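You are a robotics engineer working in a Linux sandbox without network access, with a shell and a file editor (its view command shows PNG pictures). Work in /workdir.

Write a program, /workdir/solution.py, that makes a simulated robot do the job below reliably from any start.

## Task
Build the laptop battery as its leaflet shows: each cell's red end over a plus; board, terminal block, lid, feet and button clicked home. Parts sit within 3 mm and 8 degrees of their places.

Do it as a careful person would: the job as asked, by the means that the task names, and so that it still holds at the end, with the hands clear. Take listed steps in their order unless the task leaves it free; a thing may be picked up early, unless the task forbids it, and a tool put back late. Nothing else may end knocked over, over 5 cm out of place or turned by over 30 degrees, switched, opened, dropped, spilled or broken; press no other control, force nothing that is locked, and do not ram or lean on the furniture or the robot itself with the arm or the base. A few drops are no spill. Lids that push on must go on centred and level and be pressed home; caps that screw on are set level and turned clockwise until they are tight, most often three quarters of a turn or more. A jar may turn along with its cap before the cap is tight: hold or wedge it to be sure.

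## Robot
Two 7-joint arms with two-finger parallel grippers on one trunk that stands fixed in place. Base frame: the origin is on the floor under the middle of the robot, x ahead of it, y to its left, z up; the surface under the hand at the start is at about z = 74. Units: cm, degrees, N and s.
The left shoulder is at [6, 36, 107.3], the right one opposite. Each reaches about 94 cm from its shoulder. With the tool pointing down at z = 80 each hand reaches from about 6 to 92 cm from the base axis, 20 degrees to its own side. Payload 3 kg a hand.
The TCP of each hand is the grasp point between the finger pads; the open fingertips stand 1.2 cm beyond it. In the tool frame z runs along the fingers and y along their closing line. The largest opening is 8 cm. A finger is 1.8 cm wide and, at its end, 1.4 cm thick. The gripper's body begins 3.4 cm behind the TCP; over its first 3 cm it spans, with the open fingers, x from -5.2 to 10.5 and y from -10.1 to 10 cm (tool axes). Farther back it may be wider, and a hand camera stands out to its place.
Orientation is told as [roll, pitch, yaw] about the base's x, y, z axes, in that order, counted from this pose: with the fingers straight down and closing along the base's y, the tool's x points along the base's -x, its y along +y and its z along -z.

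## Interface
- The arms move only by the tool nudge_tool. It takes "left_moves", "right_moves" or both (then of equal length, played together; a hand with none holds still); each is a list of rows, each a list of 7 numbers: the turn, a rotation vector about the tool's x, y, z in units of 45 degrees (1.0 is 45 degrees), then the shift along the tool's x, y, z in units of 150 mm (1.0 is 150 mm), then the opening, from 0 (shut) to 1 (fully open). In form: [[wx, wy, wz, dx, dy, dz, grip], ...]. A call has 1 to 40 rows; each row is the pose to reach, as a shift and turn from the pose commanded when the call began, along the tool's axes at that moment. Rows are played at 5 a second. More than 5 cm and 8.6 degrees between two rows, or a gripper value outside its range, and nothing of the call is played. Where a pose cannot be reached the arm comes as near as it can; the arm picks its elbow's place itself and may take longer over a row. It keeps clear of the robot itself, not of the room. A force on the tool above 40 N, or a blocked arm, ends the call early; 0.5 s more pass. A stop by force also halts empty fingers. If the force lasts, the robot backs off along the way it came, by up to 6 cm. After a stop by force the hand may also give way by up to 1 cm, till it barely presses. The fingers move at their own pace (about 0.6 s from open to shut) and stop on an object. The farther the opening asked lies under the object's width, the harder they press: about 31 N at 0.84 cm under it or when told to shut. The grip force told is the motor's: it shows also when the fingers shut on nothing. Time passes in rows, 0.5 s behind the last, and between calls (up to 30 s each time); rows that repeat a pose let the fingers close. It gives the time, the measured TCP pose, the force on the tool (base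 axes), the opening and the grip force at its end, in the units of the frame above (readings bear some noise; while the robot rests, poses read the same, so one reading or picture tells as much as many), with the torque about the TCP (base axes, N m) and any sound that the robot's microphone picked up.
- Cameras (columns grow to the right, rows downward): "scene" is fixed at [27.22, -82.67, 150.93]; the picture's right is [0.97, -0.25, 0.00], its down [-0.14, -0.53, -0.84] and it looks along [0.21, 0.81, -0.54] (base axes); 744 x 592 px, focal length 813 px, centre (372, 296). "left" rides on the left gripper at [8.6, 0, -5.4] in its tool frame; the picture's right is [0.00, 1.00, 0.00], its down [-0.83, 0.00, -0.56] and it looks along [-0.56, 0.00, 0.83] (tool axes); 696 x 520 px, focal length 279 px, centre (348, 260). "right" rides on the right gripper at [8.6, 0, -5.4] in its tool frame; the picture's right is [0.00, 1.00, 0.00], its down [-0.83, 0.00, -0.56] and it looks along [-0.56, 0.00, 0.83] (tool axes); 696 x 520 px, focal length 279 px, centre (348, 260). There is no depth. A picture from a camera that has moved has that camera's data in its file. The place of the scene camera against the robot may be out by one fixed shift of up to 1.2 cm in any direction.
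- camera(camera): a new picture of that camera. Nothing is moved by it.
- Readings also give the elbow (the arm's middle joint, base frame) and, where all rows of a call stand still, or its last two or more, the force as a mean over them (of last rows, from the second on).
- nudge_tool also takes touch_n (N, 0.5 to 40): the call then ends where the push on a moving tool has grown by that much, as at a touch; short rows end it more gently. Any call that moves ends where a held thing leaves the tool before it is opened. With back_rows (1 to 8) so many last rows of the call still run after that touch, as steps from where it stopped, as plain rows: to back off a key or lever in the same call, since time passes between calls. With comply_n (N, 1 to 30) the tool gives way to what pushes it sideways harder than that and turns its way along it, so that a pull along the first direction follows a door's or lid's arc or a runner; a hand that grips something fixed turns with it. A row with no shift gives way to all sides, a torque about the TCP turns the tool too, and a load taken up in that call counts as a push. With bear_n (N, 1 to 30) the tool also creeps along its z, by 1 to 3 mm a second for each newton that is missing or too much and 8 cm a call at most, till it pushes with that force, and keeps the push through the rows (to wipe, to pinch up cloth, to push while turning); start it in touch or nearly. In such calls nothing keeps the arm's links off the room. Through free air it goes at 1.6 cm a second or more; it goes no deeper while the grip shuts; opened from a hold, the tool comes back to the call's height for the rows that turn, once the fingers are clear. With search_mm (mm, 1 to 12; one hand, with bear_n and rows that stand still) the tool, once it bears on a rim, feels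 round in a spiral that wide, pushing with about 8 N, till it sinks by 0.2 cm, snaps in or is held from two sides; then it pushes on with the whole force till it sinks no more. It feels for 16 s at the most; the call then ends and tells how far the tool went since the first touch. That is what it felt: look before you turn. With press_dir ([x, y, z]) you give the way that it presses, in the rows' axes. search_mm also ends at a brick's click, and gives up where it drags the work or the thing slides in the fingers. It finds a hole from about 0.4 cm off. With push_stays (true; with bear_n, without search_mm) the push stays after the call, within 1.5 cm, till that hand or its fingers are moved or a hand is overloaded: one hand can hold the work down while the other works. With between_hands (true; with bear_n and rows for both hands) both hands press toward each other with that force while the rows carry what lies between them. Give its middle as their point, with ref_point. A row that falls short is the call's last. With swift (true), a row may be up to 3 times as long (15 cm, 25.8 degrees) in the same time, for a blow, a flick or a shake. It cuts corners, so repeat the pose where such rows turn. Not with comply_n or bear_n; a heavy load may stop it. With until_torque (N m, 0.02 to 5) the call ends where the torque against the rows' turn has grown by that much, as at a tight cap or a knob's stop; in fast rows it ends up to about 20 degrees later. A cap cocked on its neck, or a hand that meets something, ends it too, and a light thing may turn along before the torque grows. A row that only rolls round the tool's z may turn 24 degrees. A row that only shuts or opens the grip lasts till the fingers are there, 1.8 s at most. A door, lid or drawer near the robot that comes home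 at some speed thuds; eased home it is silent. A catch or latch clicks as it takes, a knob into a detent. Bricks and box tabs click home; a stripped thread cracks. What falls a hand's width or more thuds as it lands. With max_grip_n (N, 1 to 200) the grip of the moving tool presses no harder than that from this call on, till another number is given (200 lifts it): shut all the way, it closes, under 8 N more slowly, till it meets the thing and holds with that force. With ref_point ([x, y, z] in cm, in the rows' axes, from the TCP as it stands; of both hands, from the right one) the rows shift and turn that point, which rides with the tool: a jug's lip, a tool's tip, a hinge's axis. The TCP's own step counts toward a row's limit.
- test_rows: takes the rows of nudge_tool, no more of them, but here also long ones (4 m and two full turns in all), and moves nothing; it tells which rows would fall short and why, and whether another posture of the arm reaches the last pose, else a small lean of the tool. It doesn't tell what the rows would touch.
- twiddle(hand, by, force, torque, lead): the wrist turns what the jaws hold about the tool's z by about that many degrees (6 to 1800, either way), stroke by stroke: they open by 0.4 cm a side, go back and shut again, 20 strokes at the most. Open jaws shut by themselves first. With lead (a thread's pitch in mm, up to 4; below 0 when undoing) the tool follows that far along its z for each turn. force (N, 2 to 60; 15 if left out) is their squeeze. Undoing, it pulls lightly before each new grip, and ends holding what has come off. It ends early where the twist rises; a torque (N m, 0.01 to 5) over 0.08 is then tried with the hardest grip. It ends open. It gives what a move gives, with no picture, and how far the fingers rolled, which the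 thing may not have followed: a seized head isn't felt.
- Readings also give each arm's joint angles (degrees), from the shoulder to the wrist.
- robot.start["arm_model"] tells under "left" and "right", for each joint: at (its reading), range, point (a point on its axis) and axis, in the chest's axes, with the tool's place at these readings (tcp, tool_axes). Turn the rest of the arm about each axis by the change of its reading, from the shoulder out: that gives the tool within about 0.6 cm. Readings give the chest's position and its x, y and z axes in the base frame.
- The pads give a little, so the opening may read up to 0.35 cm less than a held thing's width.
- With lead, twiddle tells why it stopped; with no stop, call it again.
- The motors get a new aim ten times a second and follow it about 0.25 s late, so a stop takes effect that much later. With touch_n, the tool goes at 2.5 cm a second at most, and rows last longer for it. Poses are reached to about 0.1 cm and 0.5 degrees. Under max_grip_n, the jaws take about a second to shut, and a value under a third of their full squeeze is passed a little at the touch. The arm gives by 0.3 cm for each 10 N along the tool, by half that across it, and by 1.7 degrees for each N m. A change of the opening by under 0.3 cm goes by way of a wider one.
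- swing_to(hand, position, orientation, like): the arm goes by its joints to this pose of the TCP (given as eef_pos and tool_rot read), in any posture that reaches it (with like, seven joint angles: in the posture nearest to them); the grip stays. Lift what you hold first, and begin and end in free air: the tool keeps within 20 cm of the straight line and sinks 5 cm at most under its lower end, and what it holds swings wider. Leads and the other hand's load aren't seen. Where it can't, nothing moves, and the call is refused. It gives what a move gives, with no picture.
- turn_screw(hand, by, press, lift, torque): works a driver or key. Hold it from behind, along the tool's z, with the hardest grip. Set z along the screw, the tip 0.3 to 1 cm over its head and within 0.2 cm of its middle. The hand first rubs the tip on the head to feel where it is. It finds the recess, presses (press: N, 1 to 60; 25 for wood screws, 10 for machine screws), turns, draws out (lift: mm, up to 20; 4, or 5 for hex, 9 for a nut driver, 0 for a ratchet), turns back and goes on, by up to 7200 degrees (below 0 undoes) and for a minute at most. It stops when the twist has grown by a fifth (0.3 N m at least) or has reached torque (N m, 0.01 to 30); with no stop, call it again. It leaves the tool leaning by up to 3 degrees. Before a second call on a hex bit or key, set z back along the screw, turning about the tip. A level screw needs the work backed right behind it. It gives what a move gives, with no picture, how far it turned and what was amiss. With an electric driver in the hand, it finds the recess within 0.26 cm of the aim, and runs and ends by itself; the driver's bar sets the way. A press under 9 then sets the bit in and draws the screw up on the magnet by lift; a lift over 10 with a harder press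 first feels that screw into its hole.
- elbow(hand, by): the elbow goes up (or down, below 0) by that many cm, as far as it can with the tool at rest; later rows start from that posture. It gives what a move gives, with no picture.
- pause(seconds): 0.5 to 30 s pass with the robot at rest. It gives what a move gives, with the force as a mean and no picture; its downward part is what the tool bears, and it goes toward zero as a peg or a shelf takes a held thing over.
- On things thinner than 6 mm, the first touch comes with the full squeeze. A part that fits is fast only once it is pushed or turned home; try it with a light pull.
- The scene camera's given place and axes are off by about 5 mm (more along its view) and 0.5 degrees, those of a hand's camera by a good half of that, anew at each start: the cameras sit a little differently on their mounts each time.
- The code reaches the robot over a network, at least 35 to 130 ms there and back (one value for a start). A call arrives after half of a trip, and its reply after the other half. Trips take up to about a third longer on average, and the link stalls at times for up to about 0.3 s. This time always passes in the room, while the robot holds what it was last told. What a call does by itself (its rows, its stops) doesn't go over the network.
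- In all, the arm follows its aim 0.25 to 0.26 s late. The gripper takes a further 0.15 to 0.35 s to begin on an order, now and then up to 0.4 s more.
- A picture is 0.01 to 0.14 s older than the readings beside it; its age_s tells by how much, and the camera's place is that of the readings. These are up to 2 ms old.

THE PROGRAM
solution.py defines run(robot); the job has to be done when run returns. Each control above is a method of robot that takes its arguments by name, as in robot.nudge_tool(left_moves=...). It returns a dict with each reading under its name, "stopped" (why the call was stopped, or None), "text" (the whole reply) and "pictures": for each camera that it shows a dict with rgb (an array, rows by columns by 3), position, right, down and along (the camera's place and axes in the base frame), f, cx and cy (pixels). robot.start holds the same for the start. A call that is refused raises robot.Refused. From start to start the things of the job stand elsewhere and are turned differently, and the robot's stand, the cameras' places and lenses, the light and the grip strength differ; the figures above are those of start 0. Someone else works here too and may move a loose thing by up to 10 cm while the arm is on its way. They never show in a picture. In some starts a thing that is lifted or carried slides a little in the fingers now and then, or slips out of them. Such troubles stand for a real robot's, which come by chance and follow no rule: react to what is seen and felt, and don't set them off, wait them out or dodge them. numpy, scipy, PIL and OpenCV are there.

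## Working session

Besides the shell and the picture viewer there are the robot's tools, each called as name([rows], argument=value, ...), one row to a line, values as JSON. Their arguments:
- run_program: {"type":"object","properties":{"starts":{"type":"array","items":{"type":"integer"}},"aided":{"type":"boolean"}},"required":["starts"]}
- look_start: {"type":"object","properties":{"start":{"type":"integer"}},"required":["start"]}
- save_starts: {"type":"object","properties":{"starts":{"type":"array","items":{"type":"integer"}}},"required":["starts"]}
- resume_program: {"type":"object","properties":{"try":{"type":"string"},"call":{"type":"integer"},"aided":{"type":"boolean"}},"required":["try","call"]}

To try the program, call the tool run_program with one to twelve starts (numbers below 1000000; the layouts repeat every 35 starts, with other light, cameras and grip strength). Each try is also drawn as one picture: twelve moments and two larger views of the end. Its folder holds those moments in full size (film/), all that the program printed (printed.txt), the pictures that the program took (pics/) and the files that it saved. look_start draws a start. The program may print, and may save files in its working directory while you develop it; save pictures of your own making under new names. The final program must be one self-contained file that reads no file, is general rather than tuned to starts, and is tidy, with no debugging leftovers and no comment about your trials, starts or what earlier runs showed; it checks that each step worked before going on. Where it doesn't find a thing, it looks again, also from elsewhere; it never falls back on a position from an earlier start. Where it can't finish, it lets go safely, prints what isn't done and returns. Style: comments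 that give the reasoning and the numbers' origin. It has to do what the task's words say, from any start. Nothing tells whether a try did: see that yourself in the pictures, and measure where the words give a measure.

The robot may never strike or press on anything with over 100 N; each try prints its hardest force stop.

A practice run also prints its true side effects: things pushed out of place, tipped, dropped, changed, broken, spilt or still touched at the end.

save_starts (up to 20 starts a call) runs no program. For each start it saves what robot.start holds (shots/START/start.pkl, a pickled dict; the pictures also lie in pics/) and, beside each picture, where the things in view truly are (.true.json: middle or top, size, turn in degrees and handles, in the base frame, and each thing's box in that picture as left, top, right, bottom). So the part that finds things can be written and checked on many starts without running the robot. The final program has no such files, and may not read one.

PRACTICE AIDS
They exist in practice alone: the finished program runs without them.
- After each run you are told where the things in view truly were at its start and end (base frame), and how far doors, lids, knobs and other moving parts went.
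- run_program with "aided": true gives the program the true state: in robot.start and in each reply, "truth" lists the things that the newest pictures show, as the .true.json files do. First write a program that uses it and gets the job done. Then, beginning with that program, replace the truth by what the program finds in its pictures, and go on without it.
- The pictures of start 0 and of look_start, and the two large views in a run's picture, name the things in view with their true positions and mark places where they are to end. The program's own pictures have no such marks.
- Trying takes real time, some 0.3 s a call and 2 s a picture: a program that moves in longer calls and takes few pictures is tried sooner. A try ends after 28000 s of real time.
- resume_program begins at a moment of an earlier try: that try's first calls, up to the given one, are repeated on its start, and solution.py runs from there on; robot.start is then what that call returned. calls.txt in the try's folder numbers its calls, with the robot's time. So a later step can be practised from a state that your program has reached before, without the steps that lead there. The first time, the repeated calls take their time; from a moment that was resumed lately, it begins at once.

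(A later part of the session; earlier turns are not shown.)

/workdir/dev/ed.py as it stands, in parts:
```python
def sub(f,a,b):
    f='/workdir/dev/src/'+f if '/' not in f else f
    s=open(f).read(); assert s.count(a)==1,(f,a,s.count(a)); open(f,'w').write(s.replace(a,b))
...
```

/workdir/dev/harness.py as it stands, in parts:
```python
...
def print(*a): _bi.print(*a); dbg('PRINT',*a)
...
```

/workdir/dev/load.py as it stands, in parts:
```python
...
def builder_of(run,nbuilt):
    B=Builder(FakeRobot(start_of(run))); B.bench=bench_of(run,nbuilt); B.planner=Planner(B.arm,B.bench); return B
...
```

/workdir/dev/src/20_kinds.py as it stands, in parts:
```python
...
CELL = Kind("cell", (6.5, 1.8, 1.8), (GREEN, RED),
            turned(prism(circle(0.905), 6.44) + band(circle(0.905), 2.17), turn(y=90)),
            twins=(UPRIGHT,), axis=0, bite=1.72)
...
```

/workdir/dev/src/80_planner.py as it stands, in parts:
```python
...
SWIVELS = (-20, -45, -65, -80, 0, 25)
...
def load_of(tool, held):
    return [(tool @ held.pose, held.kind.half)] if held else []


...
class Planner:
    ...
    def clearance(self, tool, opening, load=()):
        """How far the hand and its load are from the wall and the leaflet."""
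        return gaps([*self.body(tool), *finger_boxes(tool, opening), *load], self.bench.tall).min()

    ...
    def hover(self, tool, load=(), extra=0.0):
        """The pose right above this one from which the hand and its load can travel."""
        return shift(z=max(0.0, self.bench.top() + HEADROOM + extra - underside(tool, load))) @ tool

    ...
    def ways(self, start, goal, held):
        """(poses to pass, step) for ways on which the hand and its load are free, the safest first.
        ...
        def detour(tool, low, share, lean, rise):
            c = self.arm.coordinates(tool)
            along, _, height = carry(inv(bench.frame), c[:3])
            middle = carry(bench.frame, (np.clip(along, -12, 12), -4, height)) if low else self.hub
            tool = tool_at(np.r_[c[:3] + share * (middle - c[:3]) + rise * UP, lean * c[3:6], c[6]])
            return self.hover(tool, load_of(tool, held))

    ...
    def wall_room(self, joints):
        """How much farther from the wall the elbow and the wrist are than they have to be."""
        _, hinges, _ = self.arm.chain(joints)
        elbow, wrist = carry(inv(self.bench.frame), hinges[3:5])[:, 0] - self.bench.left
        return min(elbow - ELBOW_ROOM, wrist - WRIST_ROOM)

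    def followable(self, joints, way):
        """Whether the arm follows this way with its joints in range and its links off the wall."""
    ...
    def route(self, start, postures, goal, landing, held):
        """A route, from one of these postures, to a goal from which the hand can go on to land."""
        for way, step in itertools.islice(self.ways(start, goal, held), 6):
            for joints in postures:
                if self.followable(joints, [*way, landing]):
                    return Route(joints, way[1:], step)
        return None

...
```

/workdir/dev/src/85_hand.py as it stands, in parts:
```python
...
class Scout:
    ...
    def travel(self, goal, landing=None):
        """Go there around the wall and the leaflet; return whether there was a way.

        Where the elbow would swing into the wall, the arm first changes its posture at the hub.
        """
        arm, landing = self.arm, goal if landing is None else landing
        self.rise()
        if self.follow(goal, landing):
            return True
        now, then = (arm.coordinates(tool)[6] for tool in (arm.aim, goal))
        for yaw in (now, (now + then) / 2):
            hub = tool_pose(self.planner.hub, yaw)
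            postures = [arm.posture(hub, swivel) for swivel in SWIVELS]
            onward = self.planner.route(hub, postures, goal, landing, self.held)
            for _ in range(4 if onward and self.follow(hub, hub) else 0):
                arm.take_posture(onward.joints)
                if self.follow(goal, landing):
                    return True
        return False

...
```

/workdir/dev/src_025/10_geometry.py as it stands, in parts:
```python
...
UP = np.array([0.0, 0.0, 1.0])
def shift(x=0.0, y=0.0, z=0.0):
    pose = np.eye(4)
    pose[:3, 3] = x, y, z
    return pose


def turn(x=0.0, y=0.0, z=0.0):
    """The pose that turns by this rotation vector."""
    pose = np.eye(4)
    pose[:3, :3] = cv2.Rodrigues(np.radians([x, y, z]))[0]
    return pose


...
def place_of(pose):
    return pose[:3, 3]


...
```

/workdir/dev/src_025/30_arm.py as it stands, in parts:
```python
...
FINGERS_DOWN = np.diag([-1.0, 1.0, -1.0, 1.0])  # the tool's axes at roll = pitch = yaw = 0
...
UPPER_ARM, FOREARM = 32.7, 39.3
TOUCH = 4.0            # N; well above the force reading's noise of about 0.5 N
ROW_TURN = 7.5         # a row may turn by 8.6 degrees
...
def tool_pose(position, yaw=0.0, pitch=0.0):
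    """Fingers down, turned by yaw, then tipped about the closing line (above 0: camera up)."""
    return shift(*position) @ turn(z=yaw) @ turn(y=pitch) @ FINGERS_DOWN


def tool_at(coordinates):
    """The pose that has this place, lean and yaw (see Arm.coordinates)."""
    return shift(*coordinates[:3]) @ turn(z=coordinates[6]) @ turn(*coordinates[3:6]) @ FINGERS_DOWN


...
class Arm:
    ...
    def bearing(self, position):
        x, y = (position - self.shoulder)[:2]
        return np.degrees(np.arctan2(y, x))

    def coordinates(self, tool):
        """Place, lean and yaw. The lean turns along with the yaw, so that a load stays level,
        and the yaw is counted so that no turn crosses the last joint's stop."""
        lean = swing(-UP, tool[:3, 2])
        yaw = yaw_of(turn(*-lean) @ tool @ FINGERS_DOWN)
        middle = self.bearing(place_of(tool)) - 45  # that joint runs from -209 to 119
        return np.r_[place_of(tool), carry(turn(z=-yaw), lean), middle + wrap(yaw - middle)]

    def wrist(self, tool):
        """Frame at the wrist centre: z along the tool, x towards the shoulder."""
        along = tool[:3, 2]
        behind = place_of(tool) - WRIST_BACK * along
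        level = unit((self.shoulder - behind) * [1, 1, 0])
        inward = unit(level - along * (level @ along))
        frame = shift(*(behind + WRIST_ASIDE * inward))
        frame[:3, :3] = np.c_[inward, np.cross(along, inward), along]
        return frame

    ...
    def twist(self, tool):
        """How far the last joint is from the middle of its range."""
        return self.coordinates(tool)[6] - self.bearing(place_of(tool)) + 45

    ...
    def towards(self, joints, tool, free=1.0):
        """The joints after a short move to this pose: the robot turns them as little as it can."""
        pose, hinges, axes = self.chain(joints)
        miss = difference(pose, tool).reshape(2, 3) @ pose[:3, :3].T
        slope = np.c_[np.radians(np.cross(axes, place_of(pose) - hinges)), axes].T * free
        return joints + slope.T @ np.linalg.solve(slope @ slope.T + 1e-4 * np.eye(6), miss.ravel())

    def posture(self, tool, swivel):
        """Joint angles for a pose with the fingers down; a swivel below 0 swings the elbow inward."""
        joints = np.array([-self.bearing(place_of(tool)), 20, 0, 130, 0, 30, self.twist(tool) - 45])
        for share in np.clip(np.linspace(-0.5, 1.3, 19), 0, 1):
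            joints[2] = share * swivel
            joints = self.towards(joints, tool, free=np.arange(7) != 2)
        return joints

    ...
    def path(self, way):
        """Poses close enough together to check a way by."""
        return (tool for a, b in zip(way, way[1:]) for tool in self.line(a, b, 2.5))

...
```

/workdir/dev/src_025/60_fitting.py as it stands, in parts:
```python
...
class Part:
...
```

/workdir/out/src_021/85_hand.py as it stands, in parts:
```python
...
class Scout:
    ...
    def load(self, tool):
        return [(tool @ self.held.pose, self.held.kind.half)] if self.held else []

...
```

```bash
cd /workdir && cat > /tmp/e6.py <<'EOF'
exec(open('dev/ed.py').read())
sub('30_arm.py','''    def wrist(self, tool):''','''    def untwisted(self, place, lean, yaw):
        """The pose with these coordinates, as far as that keeps the last joint well off its stops."""
        middle = self.bearing(place) + MIDDLE_TWIST
        return tool_at(np.r_[place, lean, np.clip(yaw, middle - 138, middle + 138)])

    def wrist(self, tool):''')
sub('30_arm.py','''self.bearing(place_of(tool)) - 45  # that joint runs from -209 to 119''','''self.bearing(place_of(tool)) + MIDDLE_TWIST''')
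sub('30_arm.py','''self.bearing(place_of(tool)) + 45''','''self.bearing(place_of(tool)) - MIDDLE_TWIST''')
sub('30_arm.py','''self.twist(tool) - 45]''','''self.twist(tool) + MIDDLE_TWIST]''')
sub('30_arm.py','''TOUCH = 4.0 ''','''MIDDLE_TWIST = -45     # the last joint runs from -209 to 119 degrees
TOUCH = 4.0 ''')
sub('80_planner.py','tool = tool_at(np.r_[c[:3] + share * (middle - c[:3]) + rise * UP, lean * c[3:6], c[6]])','tool = self.arm.untwisted(c[:3] + share * (middle - c[:3]) + rise * UP, lean * c[3:6], c[6])')
sub('85_hand.py','hub = tool_pose(self.planner.hub, yaw)','hub = arm.untwisted(self.planner.hub, np.zeros(3), yaw)')
EOF
python /tmp/e6.py; cat > /tmp/t.py <<'EOF'
exec(open('dev/load.py').read())
def test(run,nb,pos,rot,q,goal,opening,held=None):
    B=builder_of(run,nb); b,P,arm=B.bench,B.planner,B.arm
    pose=shift(*pos)@turn(z=rot[2])@turn(y=rot[1])@turn(x=rot[0])@FINGERS_DOWN; q=np.array(q,float)
    for _ in range(3): q=arm.towards(q,pose)
    arm.opening=opening; arm.aim=pose; land=tool_at(np.array(goal)); goal=P.hover(land,load_of(land,held))
    print(run,'clear',P.clearance(land,opening),P.clearance(goal,opening),'twist',arm.twist(goal))
    def show(start,qs):
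      for way,step in itertools.islice(P.ways(start,goal,held),3):
        for q in qs:
            j=q; out=[]
            for t in arm.path([*way,land]):
                j=arm.towards(j,t); low,high=arm.ranges.T; out.append((P.wall_room(j),min(*(j-low),*(high-j)),100-abs(j[2]),max(80-abs(j[4]),j[5]+4)))
            print('  ',len(way),step,P.followable(q,[*way,land]),np.min(out,0),j.round())
    show(pose,[q])
    if not P.route(pose,[q],goal,land,held):
        hub=arm.untwisted(P.hub,np.zeros(3),arm.coordinates(pose)[6]); print(' hub'); show(hub,[arm.posture(hub,s) for s in SWIVELS])
test('runs/027_start157',6,(62.36,68.73,79.71),(-.1,-24.6,126.8),[2,48,-31,98,-2,44,107],[50,37,77.5,0,-25,0,-90],0,Part(CELL,shift(-1.3,0,1.4)@turn(y=25)))
test('runs/027_start159',4,(48.65,16.97,79.21),(0,0,-90),[47,22,-19,142,22,19,-82],[66.99,48.28,75.39,0,0,0,-107.65],3.2)
test('runs/027_start159',9,(50.34,20.56,79.33),(0,0,-90),[30,20,-9,142,10,18,-79],[32.57,58.34,75.95,8.26,-24.85,0,99.04],3.2)
EOF
OMP_NUM_THREADS=1 python /tmp/t.py; grep "PLAN cell" runs/027_start159/log.txt | cut -c1-120
```

```text
runs/027_start157 clear 10.673107590073297 11.756564406621397 twist -46.31526646981668
   3 1.4 True [ 3.48 16.69 41.23 38.71] [-74.  45.  54. 143. -34.  23. -83.]
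   3 1.4 False [-1.35 13.08 35.93 23.28] [-83.  57.  60. 140. -55.  32. -69.]
   4 1.4 True [ 3.51 16.69 40.55 38.71] [-73.  45.  54. 143. -33.  23. -83.]
runs/027_start159 clear 0.5029029580807745 0.505743460576582 twist -74.05385989727704
 hub
runs/027_start159 clear 1.1091920107454527 2.2701513848411707 twist 103.94706496480029
   3 4.0 True [15.65 11.01 23.22 19.74] [ 49.  51. -51. 155.  75.  16.  29.]
   4 4.0 True [15.18  7.46 23.02 19.21] [ 40.  43. -46. 157.  61.   7.  38.]
   3 4.0 True [11.79  8.59  7.23 58.47] [ 31.  35. -48. 162.  11.   0.  75.]
PLAN cell True 0.88 [  66.99   48.28   75.39    0.     -0.06    0.   -107.65] 1.8
PLAN cell True 1.18 [  66.76   47.55   75.56    0.    -13.06    0.   -107.65] 1.8
PLAN cell True 1.93 [36.1  50.67 75.64 -0.04 -5.99  0.    3.28] 1.8
PLAN cell True 3.57 [  53.39   55.02   75.97    0.08    2.83    0.   -135.68] 1.8
PLAN cell False 6.33 [  42.84   18.73   76.15    0.     -0.      0.   -172.39] 6.5
PLAN cell True 1.63 [ 43.63  -2.14  75.38  -0.     0.03   0.   -82.28] 1.8
PLAN cell False 6.42 [ 63.2   60.42  75.54  -0.   -13.     0.   109.5 ] 1.8
PLAN cell True 0.81 [46.76  2.39 75.36  0.   -0.01  0.   21.61] 1.8
PLAN cell False 5.34 [ 32.57  58.34  75.95   8.26 -24.85   0.    99.04] 1.8
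PLAN cell False 6.01 [ 32.58  58.3   75.97  -8.46  32.8    0.   -81.56] 1.8
PLAN cell True 1.64 [  42.07    2.34   75.37    0.     -0.03    0.   -229.47] 1.8
```

```bash
cd /workdir && grep "PLAN\|EXAMINED\|PRINT" runs/027_start161/log.txt | grep -v "PLAN cell\|EXAMINED cell" | cut -c1-125; grep -B3 "is not in the fingers" runs/027_start161/log.txt runs/026_start14[38]/log.txt | sed -E 's/ q \[[^]]*\]//; s/^runs.*log.txt.//' | cut -c1-150; grep -B2 -A0 "foot is no longer" runs/027_start159/log.txt | cut -c1-150;  grep "PLAN foot\|EXAMINED foot" runs/027_start159/log.txt | cut -c1-150
```

```text
PLAN contact plate True 0.09 [62.92  4.91 76.18 -0.05  0.01  0.   16.05] 0.48
PLAN contact plate True 0.25 [ 53.95  36.29  76.33   0.     0.01   0.   -65.36] 0.48
PLAN contact plate True 0.31 [  67.75   -3.68   76.21    0.13   -0.01    0.   -121.35] 0.48
PRINT Looking again, as the hand did not arrive (stopped in row 8 (left hand): the held thing left the tool; the commanded po
EXAMINED contact plate [70.03 -1.91 74.22] 0.59 [70.03 -1.92 74.22] [ 0.4  -0.91  0.  ] 0.6
PLAN contact plate False 1.5 [68.84 -2.45 75.26 -0.01 -0.02  0.   23.81] 1.86
EXAMINED contact plate [66.92 -5.95 74.23] 0.0 [66.92 -5.94 74.26] [-0.59 -0.81  0.  ] 0.57
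PLAN contact plate False 4.16 [ 66.64  24.84  75.83   0.    13.     0.   -24.59] 5.2
PRINT Looking again, as the hand did not rise (stopped in row 4 (left hand): the held thing left the tool; the commanded pose
EXAMINED contact plate [66.49 24.95 74.22] 0.59 [66.42 24.94 74.26] [ 0.91 -0.42  0.  ] 0.59
PLAN contact plate False 5.28 [ 66.42  -6.62  75.58   0.   -30.98   0.    54.  ] 5.2
PRINT Looking again, as the contact plate is no longer where it was.
EXAMINED contact plate [62.67 -9.19 74.23] 0.69 [62.67 -9.19 74.25] [ 0.53  0.85 -0.  ] 0.62
PLAN contact plate False 0.0 [  62.67   -9.19   75.29    0.04    0.01    0.   -211.92] 1.86
EXAMINED contact plate [66.92 -5.85 74.24] 0.0 [66.9  -5.82 74.24] [-0.47  0.88 -0.  ] 0.6
PLAN contact plate False 5.68 [ 66.5   -5.07  75.56   0.03 -31.05   0.   -61.9 ] 5.2
EXAMINED contact plate [63.92  4.57 74.87] 0.0 [63.99  4.41 74.92] [ 0. -0.  1.] 0.64
PLAN contact plate True 0.26 [63.99  4.4  76.24  0.04  0.02  0.   -1.37] 0.48
PLAN contact plate False 11.52 [66.7  25.55 75.73 -0.08 19.01  0.   27.4 ] 1.86
PRINT Looking again, as the contact plate is not in the fingers.
EXAMINED contact plate [66.83 24.39 74.25] 0.68 [66.82 24.38 74.25] [ 0.78 -0.62  0.  ] 0.58
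PLAN contact plate False 7.25 [66.87 24.4  75.66 -0.08 12.98  0.   26.69] 1.86
PRINT Looking again, as the contact plate is not in the fingers.
EXAMINED contact plate [67.52 22.34 74.24] 0.66 [67.5  22.32 74.26] [ 0.99 -0.15 -0.  ] 0.61
PLAN contact plate False 0.4 [67.5  22.32 75.3  -0.01  0.    0.   -8.55] 5.2
EXAMINED contact plate [64.07  4.59 74.17] 0.0 [64.01  4.62 74.27] [ 0.79 -0.62  0.  ] 0.58
PLAN contact plate False 5.68 [  64.68    4.09   75.59   -0.04  -30.98    0.   -218.26] 5.2
EXAMINED contact plate [63.96  4.6  74.99] 0.0 [63.95  4.5  74.9 ] [-0. -0.  1.] 0.61
PLAN contact plate True 0.27 [  63.95    4.5    76.22   -0.      0.02    0.   -188.14] 0.48
PRINT Looking again, as the hand did not arrive (stopped in row 7 (left hand): the held thing left the tool; the commanded po
PLAN board True 0.0 [ 61.2   10.52  76.8    0.01  -0.01   0.   -89.96] 4.4
PLAN terminal block True 0.24 [  58.64   -5.67   76.49   -0.03    0.01    0.   -132.34] 3.6
PLAN lid False 6 [  87.65   12.93   76.78    0.     25.      0.   -180.  ] 0.0
EXAMINED lid [85.17 16.7  74.68] 0.83 [85.17 16.68 74.69] [-0.  0.  1.] 0.84
PLAN lid False 3.28 [84.55 28.97 75.58 -0.07  7.22  0.   92.88] 5.8
PRINT Looking again, as the lid is not in the fingers.
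EXAMINED lid [58.85 -5.35 74.72] 0.49 [61.55 -5.8  74.77] [-0.01  0.    1.  ] 0.85
EXAMINED button [70.6  28.52 76.22] 0.27
EXAMINED button [ 83.48 -23.63  75.2 ] 0.25
PLAN lid True 1.2 [  61.55   -5.8    75.64   -0.05    0.36    0.   -189.32] 5.8
PLAN foot True 0.0 [ 56.64   4.79  75.5    0.    -0.01   0.   -90.08] 1.6
PLAN foot True 0.04 [ 60.66  -0.17  75.5    0.01  -0.     0.   -90.08] 1.6
EXAMINED button [72.8  -7.79 75.  ] 0.24 [72.77 -8.66 74.63] [ 0. -0.  1.] 0.73
PLAN button True 2.07 [  72.71   -8.64   75.87   -0.01    6.99    0.   -199.27] 2.0
PRINT The battery is built.
  . 238 t434 {'touch_n': 8.0} [66.79, 25.59, 77.09] [-0.3, 19.0, 27.5] F [-0.1, -0.6, -0.2] w 4.52 e 34   
  . 239 t439 {'touch_n': 2.0} [66.76, 25.57, 75.6] [-0.3, 19.0, 27.5] F [0.3, 0.2, 1.0] w 4.52 e 34 in row 17 (left hand): the force on the tool chang
  . 240 t440  [66.87, 25.62, 75.92] [-0.4, 18.8, 27.9] F [-0.4, 0.5, 5.1] w 0.0 e 34   
PRINT Looking again, as the contact plate is not in the fingers.
--
  . 259 t469 {'touch_n': 8.0} [66.9, 24.36, 77.11] [0.1, 13.0, 26.7] F [0.4, 0.7, -0.6] w 3.72 e 33   
  . 260 t473 {'touch_n': 2.0} [66.96, 24.38, 75.42] [0.1, 13.0, 26.7] F [-0.2, 0.4, 0.8] w 3.72 e 33   
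  . 261 t474  [66.82, 24.54, 76.06] [0.0, 13.0, 27.2] F [-12.3, 4.7, 16.3] w 0.92 e 33   
PRINT Looking again, as the contact plate is not in the fingers.
--
  . 598 t1071  [68.37, 14.51, 80.15] [0.1, 6.7, -41.7] F [0.1, -0.1, 0.3] w 5.8 e 22   
  . 599 t1075  [52.84, 0.51, 80.23] [-0.1, 6.5, -171.0] F [0.2, -0.4, -1.0] w 5.8 e 24   
  . 600 t1078  [48.47, -3.3, 80.17] [-0.2, 6.7, 152.9] F [-0.9, 0.2, -1.0] w 6.13 e 24   
PRINT Looking again, as the lid is not in the fingers.
--
  . 51 t78  [59.3, 5.17, 76.28] [0.5, -0.2, 29.9] F [-0.4, 0.9, 0.9] w 0.38 e 23   
  . 52 t80  [59.22, 5.17, 79.8] [0.5, -0.2, 29.9] F [0.0, 0.4, 0.0] w 0.38 e 23   
  . 53 t84  [68.97, 28.38, 79.75] [0.0, 0.0, -0.1] F [-0.2, -0.6, -0.1] w 0.0 e 34   
PRINT Looking again, as the contact plate is not in the fingers.
--
  . 388 t657  [60.18, 29.65, 76.57] [0.1, -0.2, -129.2] F [0.2, -0.5, -0.3] w 3.55 e 33   
  . 389 t658  [60.13, 29.56, 80.78] [0.1, -0.2, -129.2] F [0.4, 0.4, -0.3] w 3.55 e 33   
  . 390 t663  [48.88, 3.02, 80.58] [-0.1, -0.1, -89.8] F [-0.2, 0.2, 0.3] w 0.0 e 22   
PRINT Looking again, as the terminal block is not in the fingers.
  . 488 pic 99
THERE foot False 1 0.3 [-0.14  0.05 -0.01 -0.02  0.02 -0.  ] 0.28 0.85 True
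PRINT Looking again, as the foot is no longer where it was.
PLAN foot True 0.12 [  60.02    0.62   75.51    0.01    0.      0.   -119.99] 1.6
PLAN foot True 3.11 [ 53.93  13.52  75.83  -0.   -19.01   0.     0.01] 1.6
EXAMINED foot [54.11 13.47 74.32] 0.75 [54.1  13.49 74.44] [ 0.01 -0.    1.  ] 0.74
PLAN foot True 3.07 [  54.27   13.49   75.8    -0.02  -19.5     0.   -179.99] 1.6
```

```bash
cd /workdir && ls && wc -l dev/src/*.py && cat mk && ./mk && wc solution.py
```

```text
dev
lg
mk
out
pics
runs
shots
solution.py
start0
   116 dev/src/10_geometry.py
   182 dev/src/20_kinds.py
   224 dev/src/30_arm.py
   133 dev/src/40_views.py
    88 dev/src/50_tray.py
   144 dev/src/60_fitting.py
   160 dev/src/65_search.py
   267 dev/src/70_bench.py
   392 dev/src/80_planner.py
   191 dev/src/85_hand.py
   314 dev/src/90_job.py
  2211 total
#!/bin/sh
cd /workdir; cat dev/src/*.py $1 dev/harness.py > solution.py; python -m pyflakes solution.py 2>/dev/null; python -c "import ast;ast.parse(open('solution.py').read())"
  2266  13983 113300 solution.py
```

run_program(starts=[163,164,165,166,167,168,169,170,171,172,173,174])

```text
start 163: the program ran to its end; ended at 771 s after 440 calls; force stops 0; side effects: none; picture: runs/028_start163/film.png
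truly, at the start (base frame, cm): battery cell middle [49.9, 40.4, 74.9], turned -129.0 degrees; battery cell middle [85.2, 48.9, 74.9], turned 150.0 degrees; battery cell middle [77.9, 31.5, 74.9], turned -13.0 degrees; battery cell middle [79.5, 26.6, 74.9], turned 16.0 degrees; battery cell middle [76.1, 44.9, 75.3], turned 75.0 degrees; battery cell middle [84.4, 39.9, 74.9], turned 63.0 degrees; contact plate middle [49.2, 33.3, 74.9], turned -49.0 degrees; contact plate middle [63.5, 40.1, 75.3], turned 98.0 degrees; contact plate middle [66.4, 49.7, 74.9], turned -75.0 degrees; contact plate middle [74.6, -4.6, 74.9], turned -177.0 degrees; protection board middle [58.9, 9.7, 75.4], turned -83.0 degrees; terminal block middle [51.0, -7.3, 75.2], turned -145.0 degrees; battery lid middle [82.5, 8.6, 74.9], turned 90.0 degrees; battery foot middle [58.3, -2.9, 74.5], turned -161.0 degrees; battery foot middle [50.9, 2.0, 74.5], turned 159.0 degrees; release button middle [62.5, -5.9, 74.6], turned -24.0 degrees
truly, at the end (base frame, cm): terminal block middle [68.7, 3.0, 76.3], turned -90.0 degrees; battery lid middle [68.7, 15.4, 76.9], turned -90.0 degrees; battery foot middle [68.7, 7.0, 77.8], turned -162.0 degrees; battery foot middle [68.7, 26.2, 77.8], turned 159.0 degrees; release button middle [68.7, 21.6, 77.9], turned -90.0 degrees; battery shell middle [68.7, 15.4, 75.4], turned -90.0 degrees; slotted stand middle [58.0, 17.6, 74.6], turned -83.0 degrees; cell rest middle [67.8, 40.4, 74.3], turned -89.0 degrees; battery leaflet middle [100.7, 20.5, 87.3], turned -83.0 degrees
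The battery is built.

start 164: the program ran to its end; ended at 788 s after 466 calls; force stops 0; side effects: none; picture: runs/028_start164/film.png
truly, at the start (base frame, cm): battery cell middle [62.1, 47.7, 75.3], turned -93.0 degrees; battery cell middle [54.6, 35.5, 74.9], turned 113.0 degrees; battery cell middle [79.8, 32.5, 74.9], turned -33.0 degrees; battery cell middle [61.8, 36.8, 74.9], turned 90.0 degrees; battery cell middle [78.6, 55.0, 74.9], turned 71.0 degrees; battery cell middle [87.3, 39.0, 74.9], turned -83.0 degrees; contact plate middle [60.1, 1.7, 74.9], turned -13.0 degrees; contact plate middle [47.9, 28.8, 74.9], turned -71.0 degrees; contact plate middle [58.7, -4.2, 74.9], turned 60.0 degrees; contact plate middle [65.8, 1.5, 74.9], turned 93.0 degrees; protection board middle [59.0, 11.2, 75.4], turned -86.0 degrees; terminal block middle [56.3, 2.2, 75.2], turned -36.0 degrees; battery lid middle [82.2, 11.5, 74.9], turned -85.0 degrees; battery foot middle [51.8, 3.7, 74.5], turned 105.0 degrees; battery foot middle [51.0, 24.3, 74.5], turned 41.0 degrees; release button middle [51.6, -4.8, 74.6], turned -158.0 degrees
truly, at the end (base frame, cm): terminal block middle [68.7, 8.1, 76.3], turned -90.0 degrees; battery lid middle [68.7, 20.5, 76.9], turned -90.0 degrees; battery foot middle [68.7, 12.1, 77.8], turned 26.0 degrees; battery shell middle [68.7, 20.5, 75.4], turned -90.0 degrees; slotted stand middle [58.4, 19.2, 74.6], turned -86.0 degrees; cell rest middle [68.2, 45.0, 74.3], turned -90.0 degrees; battery leaflet middle [100.9, 22.1, 87.3], turned -87.0 degrees
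Looking again, as something is in the way.
The battery is built.

start 165: the program ran to its end; ended at 948 s after 545 calls; force stops 0; side effects: none; picture: runs/028_start165/film.png
truly, at the start (base frame, cm): battery cell middle [71.4, 50.6, 74.9], turned -180.0 degrees; battery cell middle [59.0, 32.0, 74.9], turned 178.0 degrees; battery cell middle [80.0, 46.9, 74.9], turned -109.0 degrees; battery cell middle [46.1, 33.3, 74.9], turned -3.0 degrees; battery cell middle [44.7, 47.6, 74.9], turned -66.0 degrees; battery cell middle [70.3, 31.5, 74.9], turned 170.0 degrees; contact plate middle [43.5, 19.4, 74.9], turned 56.0 degrees; contact plate middle [58.4, 52.6, 74.9], turned -82.0 degrees; contact plate middle [53.8, 44.8, 74.6], turned 90.0 degrees; contact plate middle [69.3, -8.8, 74.9], turned 58.0 degrees; protection board middle [51.2, 9.2, 75.4], turned -95.0 degrees; terminal block middle [55.7, 1.4, 75.2], turned 70.0 degrees; battery lid middle [76.8, 14.8, 74.9], turned -84.0 degrees; battery foot middle [50.2, 2.3, 74.5], turned -156.0 degrees; battery foot middle [55.4, -10.0, 74.5], turned -132.0 degrees; release button middle [51.3, -10.3, 74.6], turned 42.0 degrees
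truly, at the end (base frame, cm): terminal block middle [63.7, 3.1, 76.3], turned 90.0 degrees; battery lid middle [63.7, 15.5, 76.9], turned -90.0 degrees; battery foot middle [63.7, 26.3, 77.8], turned -158.0 degrees; battery foot middle [63.8, 7.1, 77.8], turned -132.0 degrees; release button middle [63.7, 21.7, 77.9], turned 90.0 degrees; battery shell middle [63.7, 15.5, 75.4], turned -90.0 degrees; slotted stand middle [51.9, 17.2, 74.6], turned -95.0 degrees; cell rest middle [63.2, 40.0, 74.3], turned -90.0 degrees; battery leaflet middle [94.5, 27.8, 87.3], turned -92.0 degrees
Looking again, as the contact plate is no longer where it was.
Looking again, as the lid is no longer where it was.
The battery is built.

start 166: the program ran to its end; ended at 807 s after 471 calls; force stops 0; side effects: none; picture: runs/028_start166/film.png
truly, at the start (base frame, cm): battery cell middle [43.3, 38.8, 75.2], turned 26.0 degrees; battery cell middle [50.6, 50.0, 74.9], turned 145.0 degrees; battery cell middle [56.7, 43.6, 75.2], turned -88.0 degrees; battery cell middle [38.1, 19.9, 74.9], turned 108.0 degrees; battery cell middle [74.1, 36.5, 74.9], turned 64.0 degrees; battery cell middle [66.8, 42.9, 75.3], turned 82.0 degrees; contact plate middle [40.3, 29.9, 74.9], turned -86.0 degrees; contact plate middle [45.4, 2.8, 74.9], turned -62.0 degrees; contact plate middle [47.6, 32.0, 74.9], turned -86.0 degrees; contact plate middle [56.9, -4.6, 74.9], turned -16.0 degrees; protection board middle [46.2, 10.5, 75.4], turned -90.0 degrees; terminal block middle [64.3, -7.9, 75.2], turned 63.0 degrees; battery lid middle [73.2, 14.1, 74.9], turned -92.0 degrees; battery foot middle [52.1, 25.5, 74.5], turned 30.0 degrees; battery foot middle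 [73.1, -8.8, 74.5], turned 19.0 degrees; release button middle [51.3, -2.2, 74.6], turned -3.0 degrees
truly, at the end (base frame, cm): terminal block middle [58.7, 3.1, 76.3], turned 90.0 degrees; battery lid middle [58.7, 15.5, 76.9], turned -90.0 degrees; battery foot middle [58.7, 26.3, 77.8], turned 46.0 degrees; battery foot middle [58.7, 7.1, 77.8], turned 34.0 degrees; release button middle [58.7, 21.7, 77.9], turned -90.0 degrees; battery shell middle [58.7, 15.5, 75.4], turned -90.0 degrees; slotted stand middle [46.2, 18.5, 74.6], turned -90.0 degrees; cell rest middle [56.9, 38.8, 74.3], turned -92.0 degrees; battery leaflet middle [89.2, 13.0, 87.3], turned -91.0 degrees
The battery is built.

start 167: the program ran to its end; ended at 750 s after 431 calls; force stops 0; side effects: none; picture: runs/028_start167/film.png
truly, at the start (base frame, cm): battery cell middle [84.6, 35.7, 74.9], turned 88.0 degrees; battery cell middle [65.3, 34.1, 74.9], turned 161.0 degrees; battery cell middle [58.9, 49.8, 74.9], turned 117.0 degrees; battery cell middle [72.3, 48.6, 74.9], turned -95.0 degrees; battery cell middle [60.3, 40.5, 75.4], turned 40.0 degrees; battery cell middle [51.9, 32.6, 74.9], turned -26.0 degrees; contact plate middle [48.7, 14.2, 74.9], turned -46.0 degrees; contact plate middle [79.1, 32.7, 74.9], turned 103.0 degrees; contact plate middle [54.8, -3.5, 74.9], turned 128.0 degrees; contact plate middle [48.7, 20.4, 74.9], turned 179.0 degrees; protection board middle [58.1, 8.9, 75.4], turned -89.0 degrees; terminal block middle [57.5, -10.3, 75.2], turned 41.0 degrees; battery lid middle [80.4, 13.3, 74.9], turned -82.0 degrees; battery foot middle [69.6, -5.9, 74.5], turned 126.0 degrees; battery foot middle [76.0,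 -10.4, 74.5], turned 79.0 degrees; release button middle [51.0, 4.8, 74.6], turned 84.0 degrees
truly, at the end (base frame, cm): terminal block middle [68.8, 3.1, 76.3], turned 90.0 degrees; battery lid middle [68.8, 15.5, 76.9], turned -90.0 degrees; battery foot middle [68.8, 26.3, 77.8], turned 111.0 degrees; battery foot middle [68.7, 7.1, 77.8], turned 79.0 degrees; release button middle [68.8, 21.7, 77.9], turned 90.0 degrees; battery shell middle [68.8, 15.5, 75.4], turned -90.0 degrees; slotted stand middle [58.0, 16.9, 74.6], turned -89.0 degrees; cell rest middle [68.2, 40.0, 74.3], turned -90.0 degrees; battery leaflet middle [100.0, 10.5, 87.3], turned -97.0 degrees
Looking again, as the cell is no longer where it was.
The battery is built.

start 168: the program ran to its end; ended at 746 s after 425 calls; force stops 0; side effects: none; picture: runs/028_start168/film.png
truly, at the start (base frame, cm): battery cell middle [83.6, 46.2, 74.9], turned 71.0 degrees; battery cell middle [76.4, 39.5, 74.9], turned 74.0 degrees; battery cell middle [39.7, 33.2, 74.9], turned 143.0 degrees; battery cell middle [51.0, 49.8, 74.9], turned -118.0 degrees; battery cell middle [58.7, 44.4, 75.3], turned -119.0 degrees; battery cell middle [38.1, 27.3, 74.9], turned -176.0 degrees; contact plate middle [51.9, 19.1, 74.9], turned 46.0 degrees; contact plate middle [39.5, 42.4, 74.9], turned 95.0 degrees; contact plate middle [39.2, 8.0, 74.9], turned 163.0 degrees; contact plate middle [56.8, -5.0, 74.9], turned 91.0 degrees; protection board middle [46.2, 10.5, 75.4], turned -90.0 degrees; terminal block middle [46.8, -8.1, 75.2], turned 121.0 degrees; battery lid middle [69.5, 8.6, 74.9], turned -83.0 degrees; battery foot middle [47.7, 0.3, 74.5], turned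 -111.0 degrees; battery foot middle [37.9, 1.8, 74.5], turned 50.0 degrees; release button middle [38.7, 23.3, 74.6], turned 105.0 degrees
truly, at the end (base frame, cm): terminal block middle [58.8, 3.1, 76.3], turned 90.0 degrees; battery lid middle [58.8, 15.5, 76.9], turned -90.0 degrees; battery foot middle [58.8, 7.1, 77.8], turned -111.0 degrees; battery foot middle [58.7, 26.3, 77.8], turned 50.0 degrees; release button middle [58.7, 21.7, 77.9], turned 90.0 degrees; battery shell middle [58.8, 15.5, 75.4], turned -90.0 degrees; slotted stand middle [46.2, 18.5, 74.6], turned -90.0 degrees; cell rest middle [58.2, 40.0, 74.3], turned -90.0 degrees; battery leaflet middle [87.6, 10.0, 87.3], turned -96.0 degrees
The battery is built.

start 169: the program ran to its end; ended at 753 s after 442 calls; force stops 0; side effects: none; picture: runs/028_start169/film.png
truly, at the start (base frame, cm): battery cell middle [44.9, 45.3, 74.9], turned 49.0 degrees; battery cell middle [44.5, 55.0, 74.9], turned -2.0 degrees; battery cell middle [71.5, 53.1, 75.4], turned 63.0 degrees; battery cell middle [61.4, 46.8, 75.3], turned -98.0 degrees; battery cell middle [49.6, 35.6, 74.9], turned -9.0 degrees; battery cell middle [82.8, 51.9, 74.9], turned -48.0 degrees; contact plate middle [51.5, 55.0, 75.2], turned -173.0 degrees; contact plate middle [74.6, 40.4, 74.9], turned 27.0 degrees; contact plate middle [46.3, 7.6, 74.9], turned 118.0 degrees; contact plate middle [44.0, 14.5, 74.9], turned -167.0 degrees; protection board middle [51.7, 13.7, 75.4], turned -93.0 degrees; terminal block middle [57.3, -0.2, 75.2], turned 107.0 degrees; battery lid middle [77.1, 21.3, 74.9], turned 85.0 degrees; battery foot middle [52.7, -0.2, 74.5], turned -140.0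 degrees; battery foot middle [56.0, 6.1, 74.5], turned 26.0 degrees; release button middle [66.7, 7.4, 74.6], turned 64.0 degrees
truly, at the end (base frame, cm): terminal block middle [63.7, 13.1, 76.3], turned 90.0 degrees; battery lid middle [63.7, 25.5, 76.9], turned -90.0 degrees; battery foot middle [63.7, 17.1, 77.8], turned -139.0 degrees; battery foot middle [63.6, 36.3, 77.8], turned 25.0 degrees; release button middle [63.7, 31.7, 77.9], turned 90.0 degrees; battery shell middle [63.7, 25.5, 75.4], turned -90.0 degrees; slotted stand middle [52.1, 21.7, 74.6], turned -93.0 degrees; cell rest middle [63.3, 49.6, 74.3], turned -87.0 degrees; battery leaflet middle [92.9, 25.3, 87.3], turned -90.0 degrees
Looking again, as the hand did not arrive (stopped in row 2 (left hand): the held thing left the tool; the commanded pose is now the measured one).
The battery is built.

start 170: the program ran to its end; ended at 827 s after 460 calls; force stops 0; side effects: none; picture: runs/028_start170/film.png
truly, at the start (base frame, cm): battery cell middle [31.3, 34.5, 74.9], turned -1.0 degrees; battery cell middle [46.9, 46.2, 74.9], turned 0.0 degrees; battery cell middle [36.3, 41.7, 75.3], turned -93.0 degrees; battery cell middle [57.3, 44.4, 75.3], turned -52.0 degrees; battery cell middle [32.2, 44.1, 74.9], turned 90.0 degrees; battery cell middle [61.9, 33.0, 74.9], turned -166.0 degrees; contact plate middle [44.9, 32.6, 74.9], turned -111.0 degrees; contact plate middle [42.9, 13.2, 74.9], turned 17.0 degrees; contact plate middle [65.7, 6.4, 74.9], turned 4.0 degrees; contact plate middle [38.3, -2.0, 74.9], turned 45.0 degrees; protection board middle [36.2, 10.5, 75.4], turned -90.0 degrees; terminal block middle [30.4, 2.6, 75.2],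 turned 50.0 degrees; battery lid middle [60.3, 12.9, 74.9], turned -89.0 degrees; battery foot middle [32.9, -12.7, 74.5], turned 78.0 degrees; battery foot middle [43.5, -9.4, 74.5], turned -154.0 degrees; release button middle [63.1, -6.6, 74.6], turned 154.0 degrees
truly, at the end (base frame, cm): terminal block middle [48.7, 3.1, 76.3], turned 90.0 degrees; battery lid middle [48.7, 15.5, 76.9], turned -90.0 degrees; battery foot middle [48.7, 7.1, 77.8], turned 93.0 degrees; battery foot middle [48.8, 26.3, 77.8], turned -156.0 degrees; release button middle [48.8, 21.7, 77.9], turned 90.0 degrees; battery shell middle [48.7, 15.5, 75.4], turned -90.0 degrees; slotted stand middle [36.2, 18.6, 74.6], turned -90.0 degrees; battery leaflet middle [77.7, 12.7, 87.3], turned -89.0 degrees; cell rest middle [48.2, 40.0, 74.3], turned -90.0 degrees; parts stand middle [46.2, -76.0, 74.7], turned -90.0 degrees
The battery is built.

start 171: the program ran to its end; ended at 918 s after 511 calls; force stops 0; side effects: none; picture: runs/028_start171/film.png
truly, at the start (base frame, cm): battery cell middle [58.2, 50.0, 75.3], turned -90.0 degrees; battery cell middle [84.6, 47.8, 74.9], turned 97.0 degrees; battery cell middle [76.6, 59.1, 74.9], turned 63.0 degrees; battery cell middle [50.6, 54.6, 74.9], turned 112.0 degrees; battery cell middle [60.1, 58.1, 74.9], turned 157.0 degrees; battery cell middle [69.3, 59.6, 74.9], turned -124.0 degrees; contact plate middle [50.0, 47.1, 74.9], turned 155.0 degrees; contact plate middle [87.0, 33.2, 74.9], turned 169.0 degrees; contact plate middle [63.3, 41.6, 74.9], turned -94.0 degrees; contact plate middle [54.8, 21.9, 74.7], turned -175.0 degrees; protection board middle [58.6, 20.0, 75.4], turned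 -85.0 degrees; terminal block middle [74.5, 32.3, 75.2], turned 170.0 degrees; battery lid middle [79.9, 24.5, 74.9], turned -90.0 degrees; battery foot middle [70.7, -1.0, 74.5], turned 130.0 degrees; battery foot middle [58.8, 1.2, 74.5], turned -139.0 degrees; release button middle [57.3, 8.3, 74.6], turned -88.0 degrees
truly, at the end (base frame, cm): terminal block middle [68.7, 13.1, 76.3], turned 90.0 degrees; battery lid middle [68.7, 25.5, 76.9], turned -90.0 degrees; battery foot middle [68.8, 36.3, 77.8], turned 129.0 degrees; battery foot middle [68.7, 17.1, 77.8], turned -154.0 degrees; release button middle [68.8, 31.7, 77.9], turned -90.0 degrees; battery shell middle [68.7, 25.5, 75.4], turned -90.0 degrees; slotted stand middle [57.8, 27.9, 74.6], turned -85.0 degrees; cell rest middle [68.2, 50.0, 74.3], turned -90.0 degrees; battery leaflet middle [100.4, 25.3, 87.3], turned -94.0 degrees
Looking again, as the hand did not arrive (stopped in row 12 (left hand): the held thing left the tool; the commanded pose is now the measured one).
The battery is built.

start 172: the program ran to its end; ended at 931 s after 552 calls; force stops 0; side effects: none; picture: runs/028_start172/film.png
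truly, at the start (base frame, cm): battery cell middle [62.1, 48.0, 74.9], turned 20.0 degrees; battery cell middle [70.5, 40.5, 75.4], turned 44.0 degrees; battery cell middle [78.6, 49.2, 74.9], turned -40.0 degrees; battery cell middle [51.5, 41.6, 74.9], turned 50.0 degrees; battery cell middle [58.3, 32.3, 74.9], turned 14.0 degrees; battery cell middle [89.0, 42.5, 74.9], turned 84.0 degrees; contact plate middle [49.2, 17.7, 74.9], turned 30.0 degrees; contact plate middle [58.1, 3.2, 74.9], turned -21.0 degrees; contact plate middle [55.4, -3.9, 74.9], turned -127.0 degrees; contact plate middle [60.9, -6.9, 74.9], turned 160.0 degrees; protection board middle [56.2, 10.5, 75.4], turned -90.0 degrees; terminal block middle [81.3, -2.0, 75.2], turned 146.0 degrees; battery lid middle [78.7, 18.3, 74.9], turned -86.0 degrees; battery foot middle [62.5, 5.8, 74.5], turned -34.0 degrees; battery foot middle [73.5, -14.1, 74.5], turned -161.0 degrees; release button middle [72.0, -5.3, 74.6], turned -141.0 degrees
truly, at the end (base frame, cm): terminal block middle [68.7, 3.1, 76.3], turned 90.0 degrees; battery lid middle [68.7, 15.5, 76.9], turned -90.0 degrees; battery foot middle [68.7, 26.3, 77.8], turned -34.0 degrees; battery foot middle [68.7, 7.1, 77.8], turned -161.0 degrees; release button middle [68.7, 21.7, 77.9], turned -90.0 degrees; battery shell middle [68.7, 15.5, 75.4], turned -90.0 degrees; slotted stand middle [56.2, 18.5, 74.6], turned -90.0 degrees; cell rest middle [68.2, 40.0, 74.3], turned -90.0 degrees; battery leaflet middle [96.4, 15.4, 87.3], turned -92.0 degrees
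Looking again, as the hand did not arrive (stopped in row 2 (left hand): the held thing left the tool; the commanded pose is now the measured one).
Looking again, as the hand did not arrive (stopped in row 1 (left hand): the held thing left the tool; the commanded pose is now the measured one).
Looking again, as the hand did not rise (stopped in row 5 (left hand): the held thing left the tool; the commanded pose is now the measured one).
Looking again, as the cell is no longer where it was.
The battery is built.

start 173: the program ran to its end; ended at 829 s after 461 calls; force stops 0; side effects: none; picture: runs/028_start173/film.png
truly, at the start (base frame, cm): battery cell middle [53.8, 38.0, 74.9], turned -6.0 degrees; battery cell middle [83.6, 48.1, 74.9], turned -176.0 degrees; battery cell middle [48.1, 55.1, 74.9], turned 52.0 degrees; battery cell middle [65.6, 54.4, 74.9], turned -137.0 degrees; battery cell middle [46.6, 46.1, 74.9], turned -126.0 degrees; battery cell middle [73.3, 37.5, 74.9], turned 12.0 degrees; contact plate middle [47.5, 7.5, 74.9], turned -74.0 degrees; contact plate middle [54.3, 6.5, 74.9], turned -170.0 degrees; contact plate middle [52.9, -2.0, 74.9], turned 94.0 degrees; contact plate middle [56.8, -8.9, 74.9], turned -160.0 degrees; protection board middle [49.5, 15.7, 75.4], turned -95.0 degrees; terminal block middle [64.9, 0.4, 75.2], turned -49.0 degrees; battery lid middle [75.6, 20.4, 74.9], turned -89.0 degrees; battery foot middle [76.6, 3.7, 74.5], turned 115.0 degrees; battery foot middle [57.9, 3.8, 74.5], turned 53.0 degrees; release button middle [57.2, 20.1, 74.6], turned -106.0 degrees
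truly, at the end (base frame, cm): terminal block middle [63.7, 8.1, 76.3], turned -90.0 degrees; battery lid middle [63.7, 20.5, 76.9], turned -90.0 degrees; battery foot middle [63.7, 12.1, 77.8], turned 115.0 degrees; battery shell middle [63.7, 20.5, 75.4], turned -90.0 degrees; slotted stand middle [50.2, 23.7, 74.6], turned -95.0 degrees; cell rest middle [63.2, 45.0, 74.3], turned -90.0 degrees; battery leaflet middle [91.8, 18.4, 87.3], turned -95.0 degrees
Looking again, as the hand did not arrive (stopped in row 2 (left hand): the held thing left the tool; the commanded pose is now the measured one).
The battery is built.

start 174: the program ran to its end; ended at 883 s after 527 calls; force stops 0; side effects: none; picture: runs/028_start174/film.png
truly, at the start (base frame, cm): battery cell middle [60.2, 40.3, 75.3], turned -55.0 degrees; battery cell middle [47.9, 37.2, 74.9], turned -142.0 degrees; battery cell middle [80.8, 42.0, 74.9], turned -86.0 degrees; battery cell middle [48.6, 54.2, 74.9], turned -85.0 degrees; battery cell middle [70.6, 31.5, 74.9], turned 114.0 degrees; battery cell middle [54.4, 55.0, 74.9], turned -84.0 degrees; contact plate middle [83.2, 42.6, 74.2], turned -174.0 degrees; contact plate middle [67.0, -3.7, 74.9], turned -136.0 degrees; contact plate middle [43.8, 26.2, 74.9], turned 155.0 degrees; contact plate middle [46.5, 44.3, 74.9], turned -104.0 degrees; protection board middle [50.9, 14.5, 75.4], turned -98.0 degrees; terminal block middle [46.3, 1.6, 75.2], turned -44.0 degrees; battery lid middle [77.7, 17.2, 74.9], turned -88.0 degrees; battery foot middle [49.9, 9.5, 74.5], turned 85.0 degrees; battery foot middle [63.8, 1.8, 74.5], turned -18.0 degrees; release button middle [67.4, 1.0, 74.6],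 turned -98.0 degrees
truly, at the end (base frame, cm): terminal block middle [63.7, 8.1, 76.3], turned -90.0 degrees; battery lid middle [63.7, 20.5, 76.9], turned -90.0 degrees; battery foot middle [63.7, 12.1, 77.8], turned -18.0 degrees; battery shell middle [63.7, 20.5, 75.4], turned -90.0 degrees; slotted stand middle [52.1, 22.4, 74.6], turned -98.0 degrees; cell rest middle [63.2, 45.0, 74.3], turned -90.0 degrees; battery leaflet middle [93.6, 14.8, 87.3], turned -94.0 degrees
Looking again, as the lid is not in the fingers.
The battery is built.
```

```bash
cd /workdir && python dev/check.py 028; grep -l leant runs/028*/log.txt; cat dev/check.py
```

```text
028_start163 seen 0 worst [0 0] own 0.14 snap 6 pop 0 thud 0 searches 0 boardtries 1 setbacks 0 ['REAL 824 cpu 26']
028_start164 seen 0 worst [0 0] own 0.14 snap 6 pop 0 thud 0 searches 2 boardtries 1 setbacks 1 ['REAL 814 cpu 21']
028_start165 seen 0 worst [0 0] own 0.12 snap 6 pop 0 thud 0 searches 0 boardtries 1 setbacks 2 ['REAL 1002 cpu 38']
028_start166 seen 0 worst [0 0] own 0.14 snap 6 pop 0 thud 0 searches 1 boardtries 1 setbacks 0 ['REAL 893 cpu 35']
028_start167 seen 0 worst [0 0] own 0.17 snap 6 pop 0 thud 0 searches 2 boardtries 1 setbacks 1 ['REAL 798 cpu 23']
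028_start168 seen 0 worst [0 0] own 0.18 snap 6 pop 0 thud 0 searches 0 boardtries 1 setbacks 0 ['REAL 777 cpu 21']
028_start169 seen 0 worst [0 0] own 0.17 snap 6 pop 0 thud 0 searches 3 boardtries 1 setbacks 1 ['REAL 836 cpu 29']
028_start170 seen 0 worst [0 0] own 0.15 snap 6 pop 0 thud 0 searches 1 boardtries 1 setbacks 0 ['REAL 864 cpu 21']
028_start171 seen 0 worst [0 0] own 0.13 snap 6 pop 0 thud 0 searches 0 boardtries 1 setbacks 1 ['REAL 940 cpu 26']
028_start172 seen 0 worst [0 0] own 0.17 snap 6 pop 0 thud 0 searches 2 boardtries 1 setbacks 4 ['REAL 1005 cpu 29']
028_start173 seen 0 worst [0 0] own 0.21 snap 6 pop 0 thud 0 searches 1 boardtries 1 setbacks 1 ['REAL 854 cpu 22']
028_start174 seen 0 worst [0 0] own 0.21 snap 6 pop 0 thud 0 searches 0 boardtries 1 setbacks 1 ['REAL 907 cpu 26']
"""check.py RUN: per try, the worst true misses of the hidden parts at the last look before the lid (aided), own measures, and clicks"""
exec(open('dev/load.py').read())
import re
for run in sorted(glob.glob('runs/%s_*'%sys.argv[1]),key=start_of):
    if not os.path.exists(run+'/cal.npz'): continue
    tray=np.load(run+'/cal.npz')['tray']; log=open(run+'/log.txt').read(); last={}
    for m in map(json.loads,open(run+'/views.jsonl')):
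        for t in m['truth'] or []:
            k=KINDS.get(t['name'].split()[-1]); c=carry(inv(tray),t['centre'])
            for s in SEATS[:12]:
                if s.kind is k and norm(c-s.place)<1.2: last[s]=(norm(c-s.place),max(0 if k is CELL else min(t['tilt'],180-t['tilt']),abs(wrap(t['yaw']+90)) if k is CELL else abs(abs(t['yaw'])-90)))
    heard=' '.join(re.findall(r"'heard': '([^']*)'",log))
    own=[np.array(m.split(),float) for m in re.findall(r'THERE (?:cell|contact plate|board) True \d \S+ \[(.*?)\]',log)][-11:]
    print(run[5:],'seen %d'%len(last),'worst',np.max(list(last.values()) or [[0,0]],0),'own %.2f'%max([norm(o[:2]) for o in own] or [9]),'snap',heard.count('snap'),'pop',heard.count('pop'),'thud',heard.count('thud'),'searches',log.count('SEARCHED'),'boardtries',log.count('LOWERED board'),'setbacks',log.count('Looking again'),re.findall(r'REAL.*',log))
```

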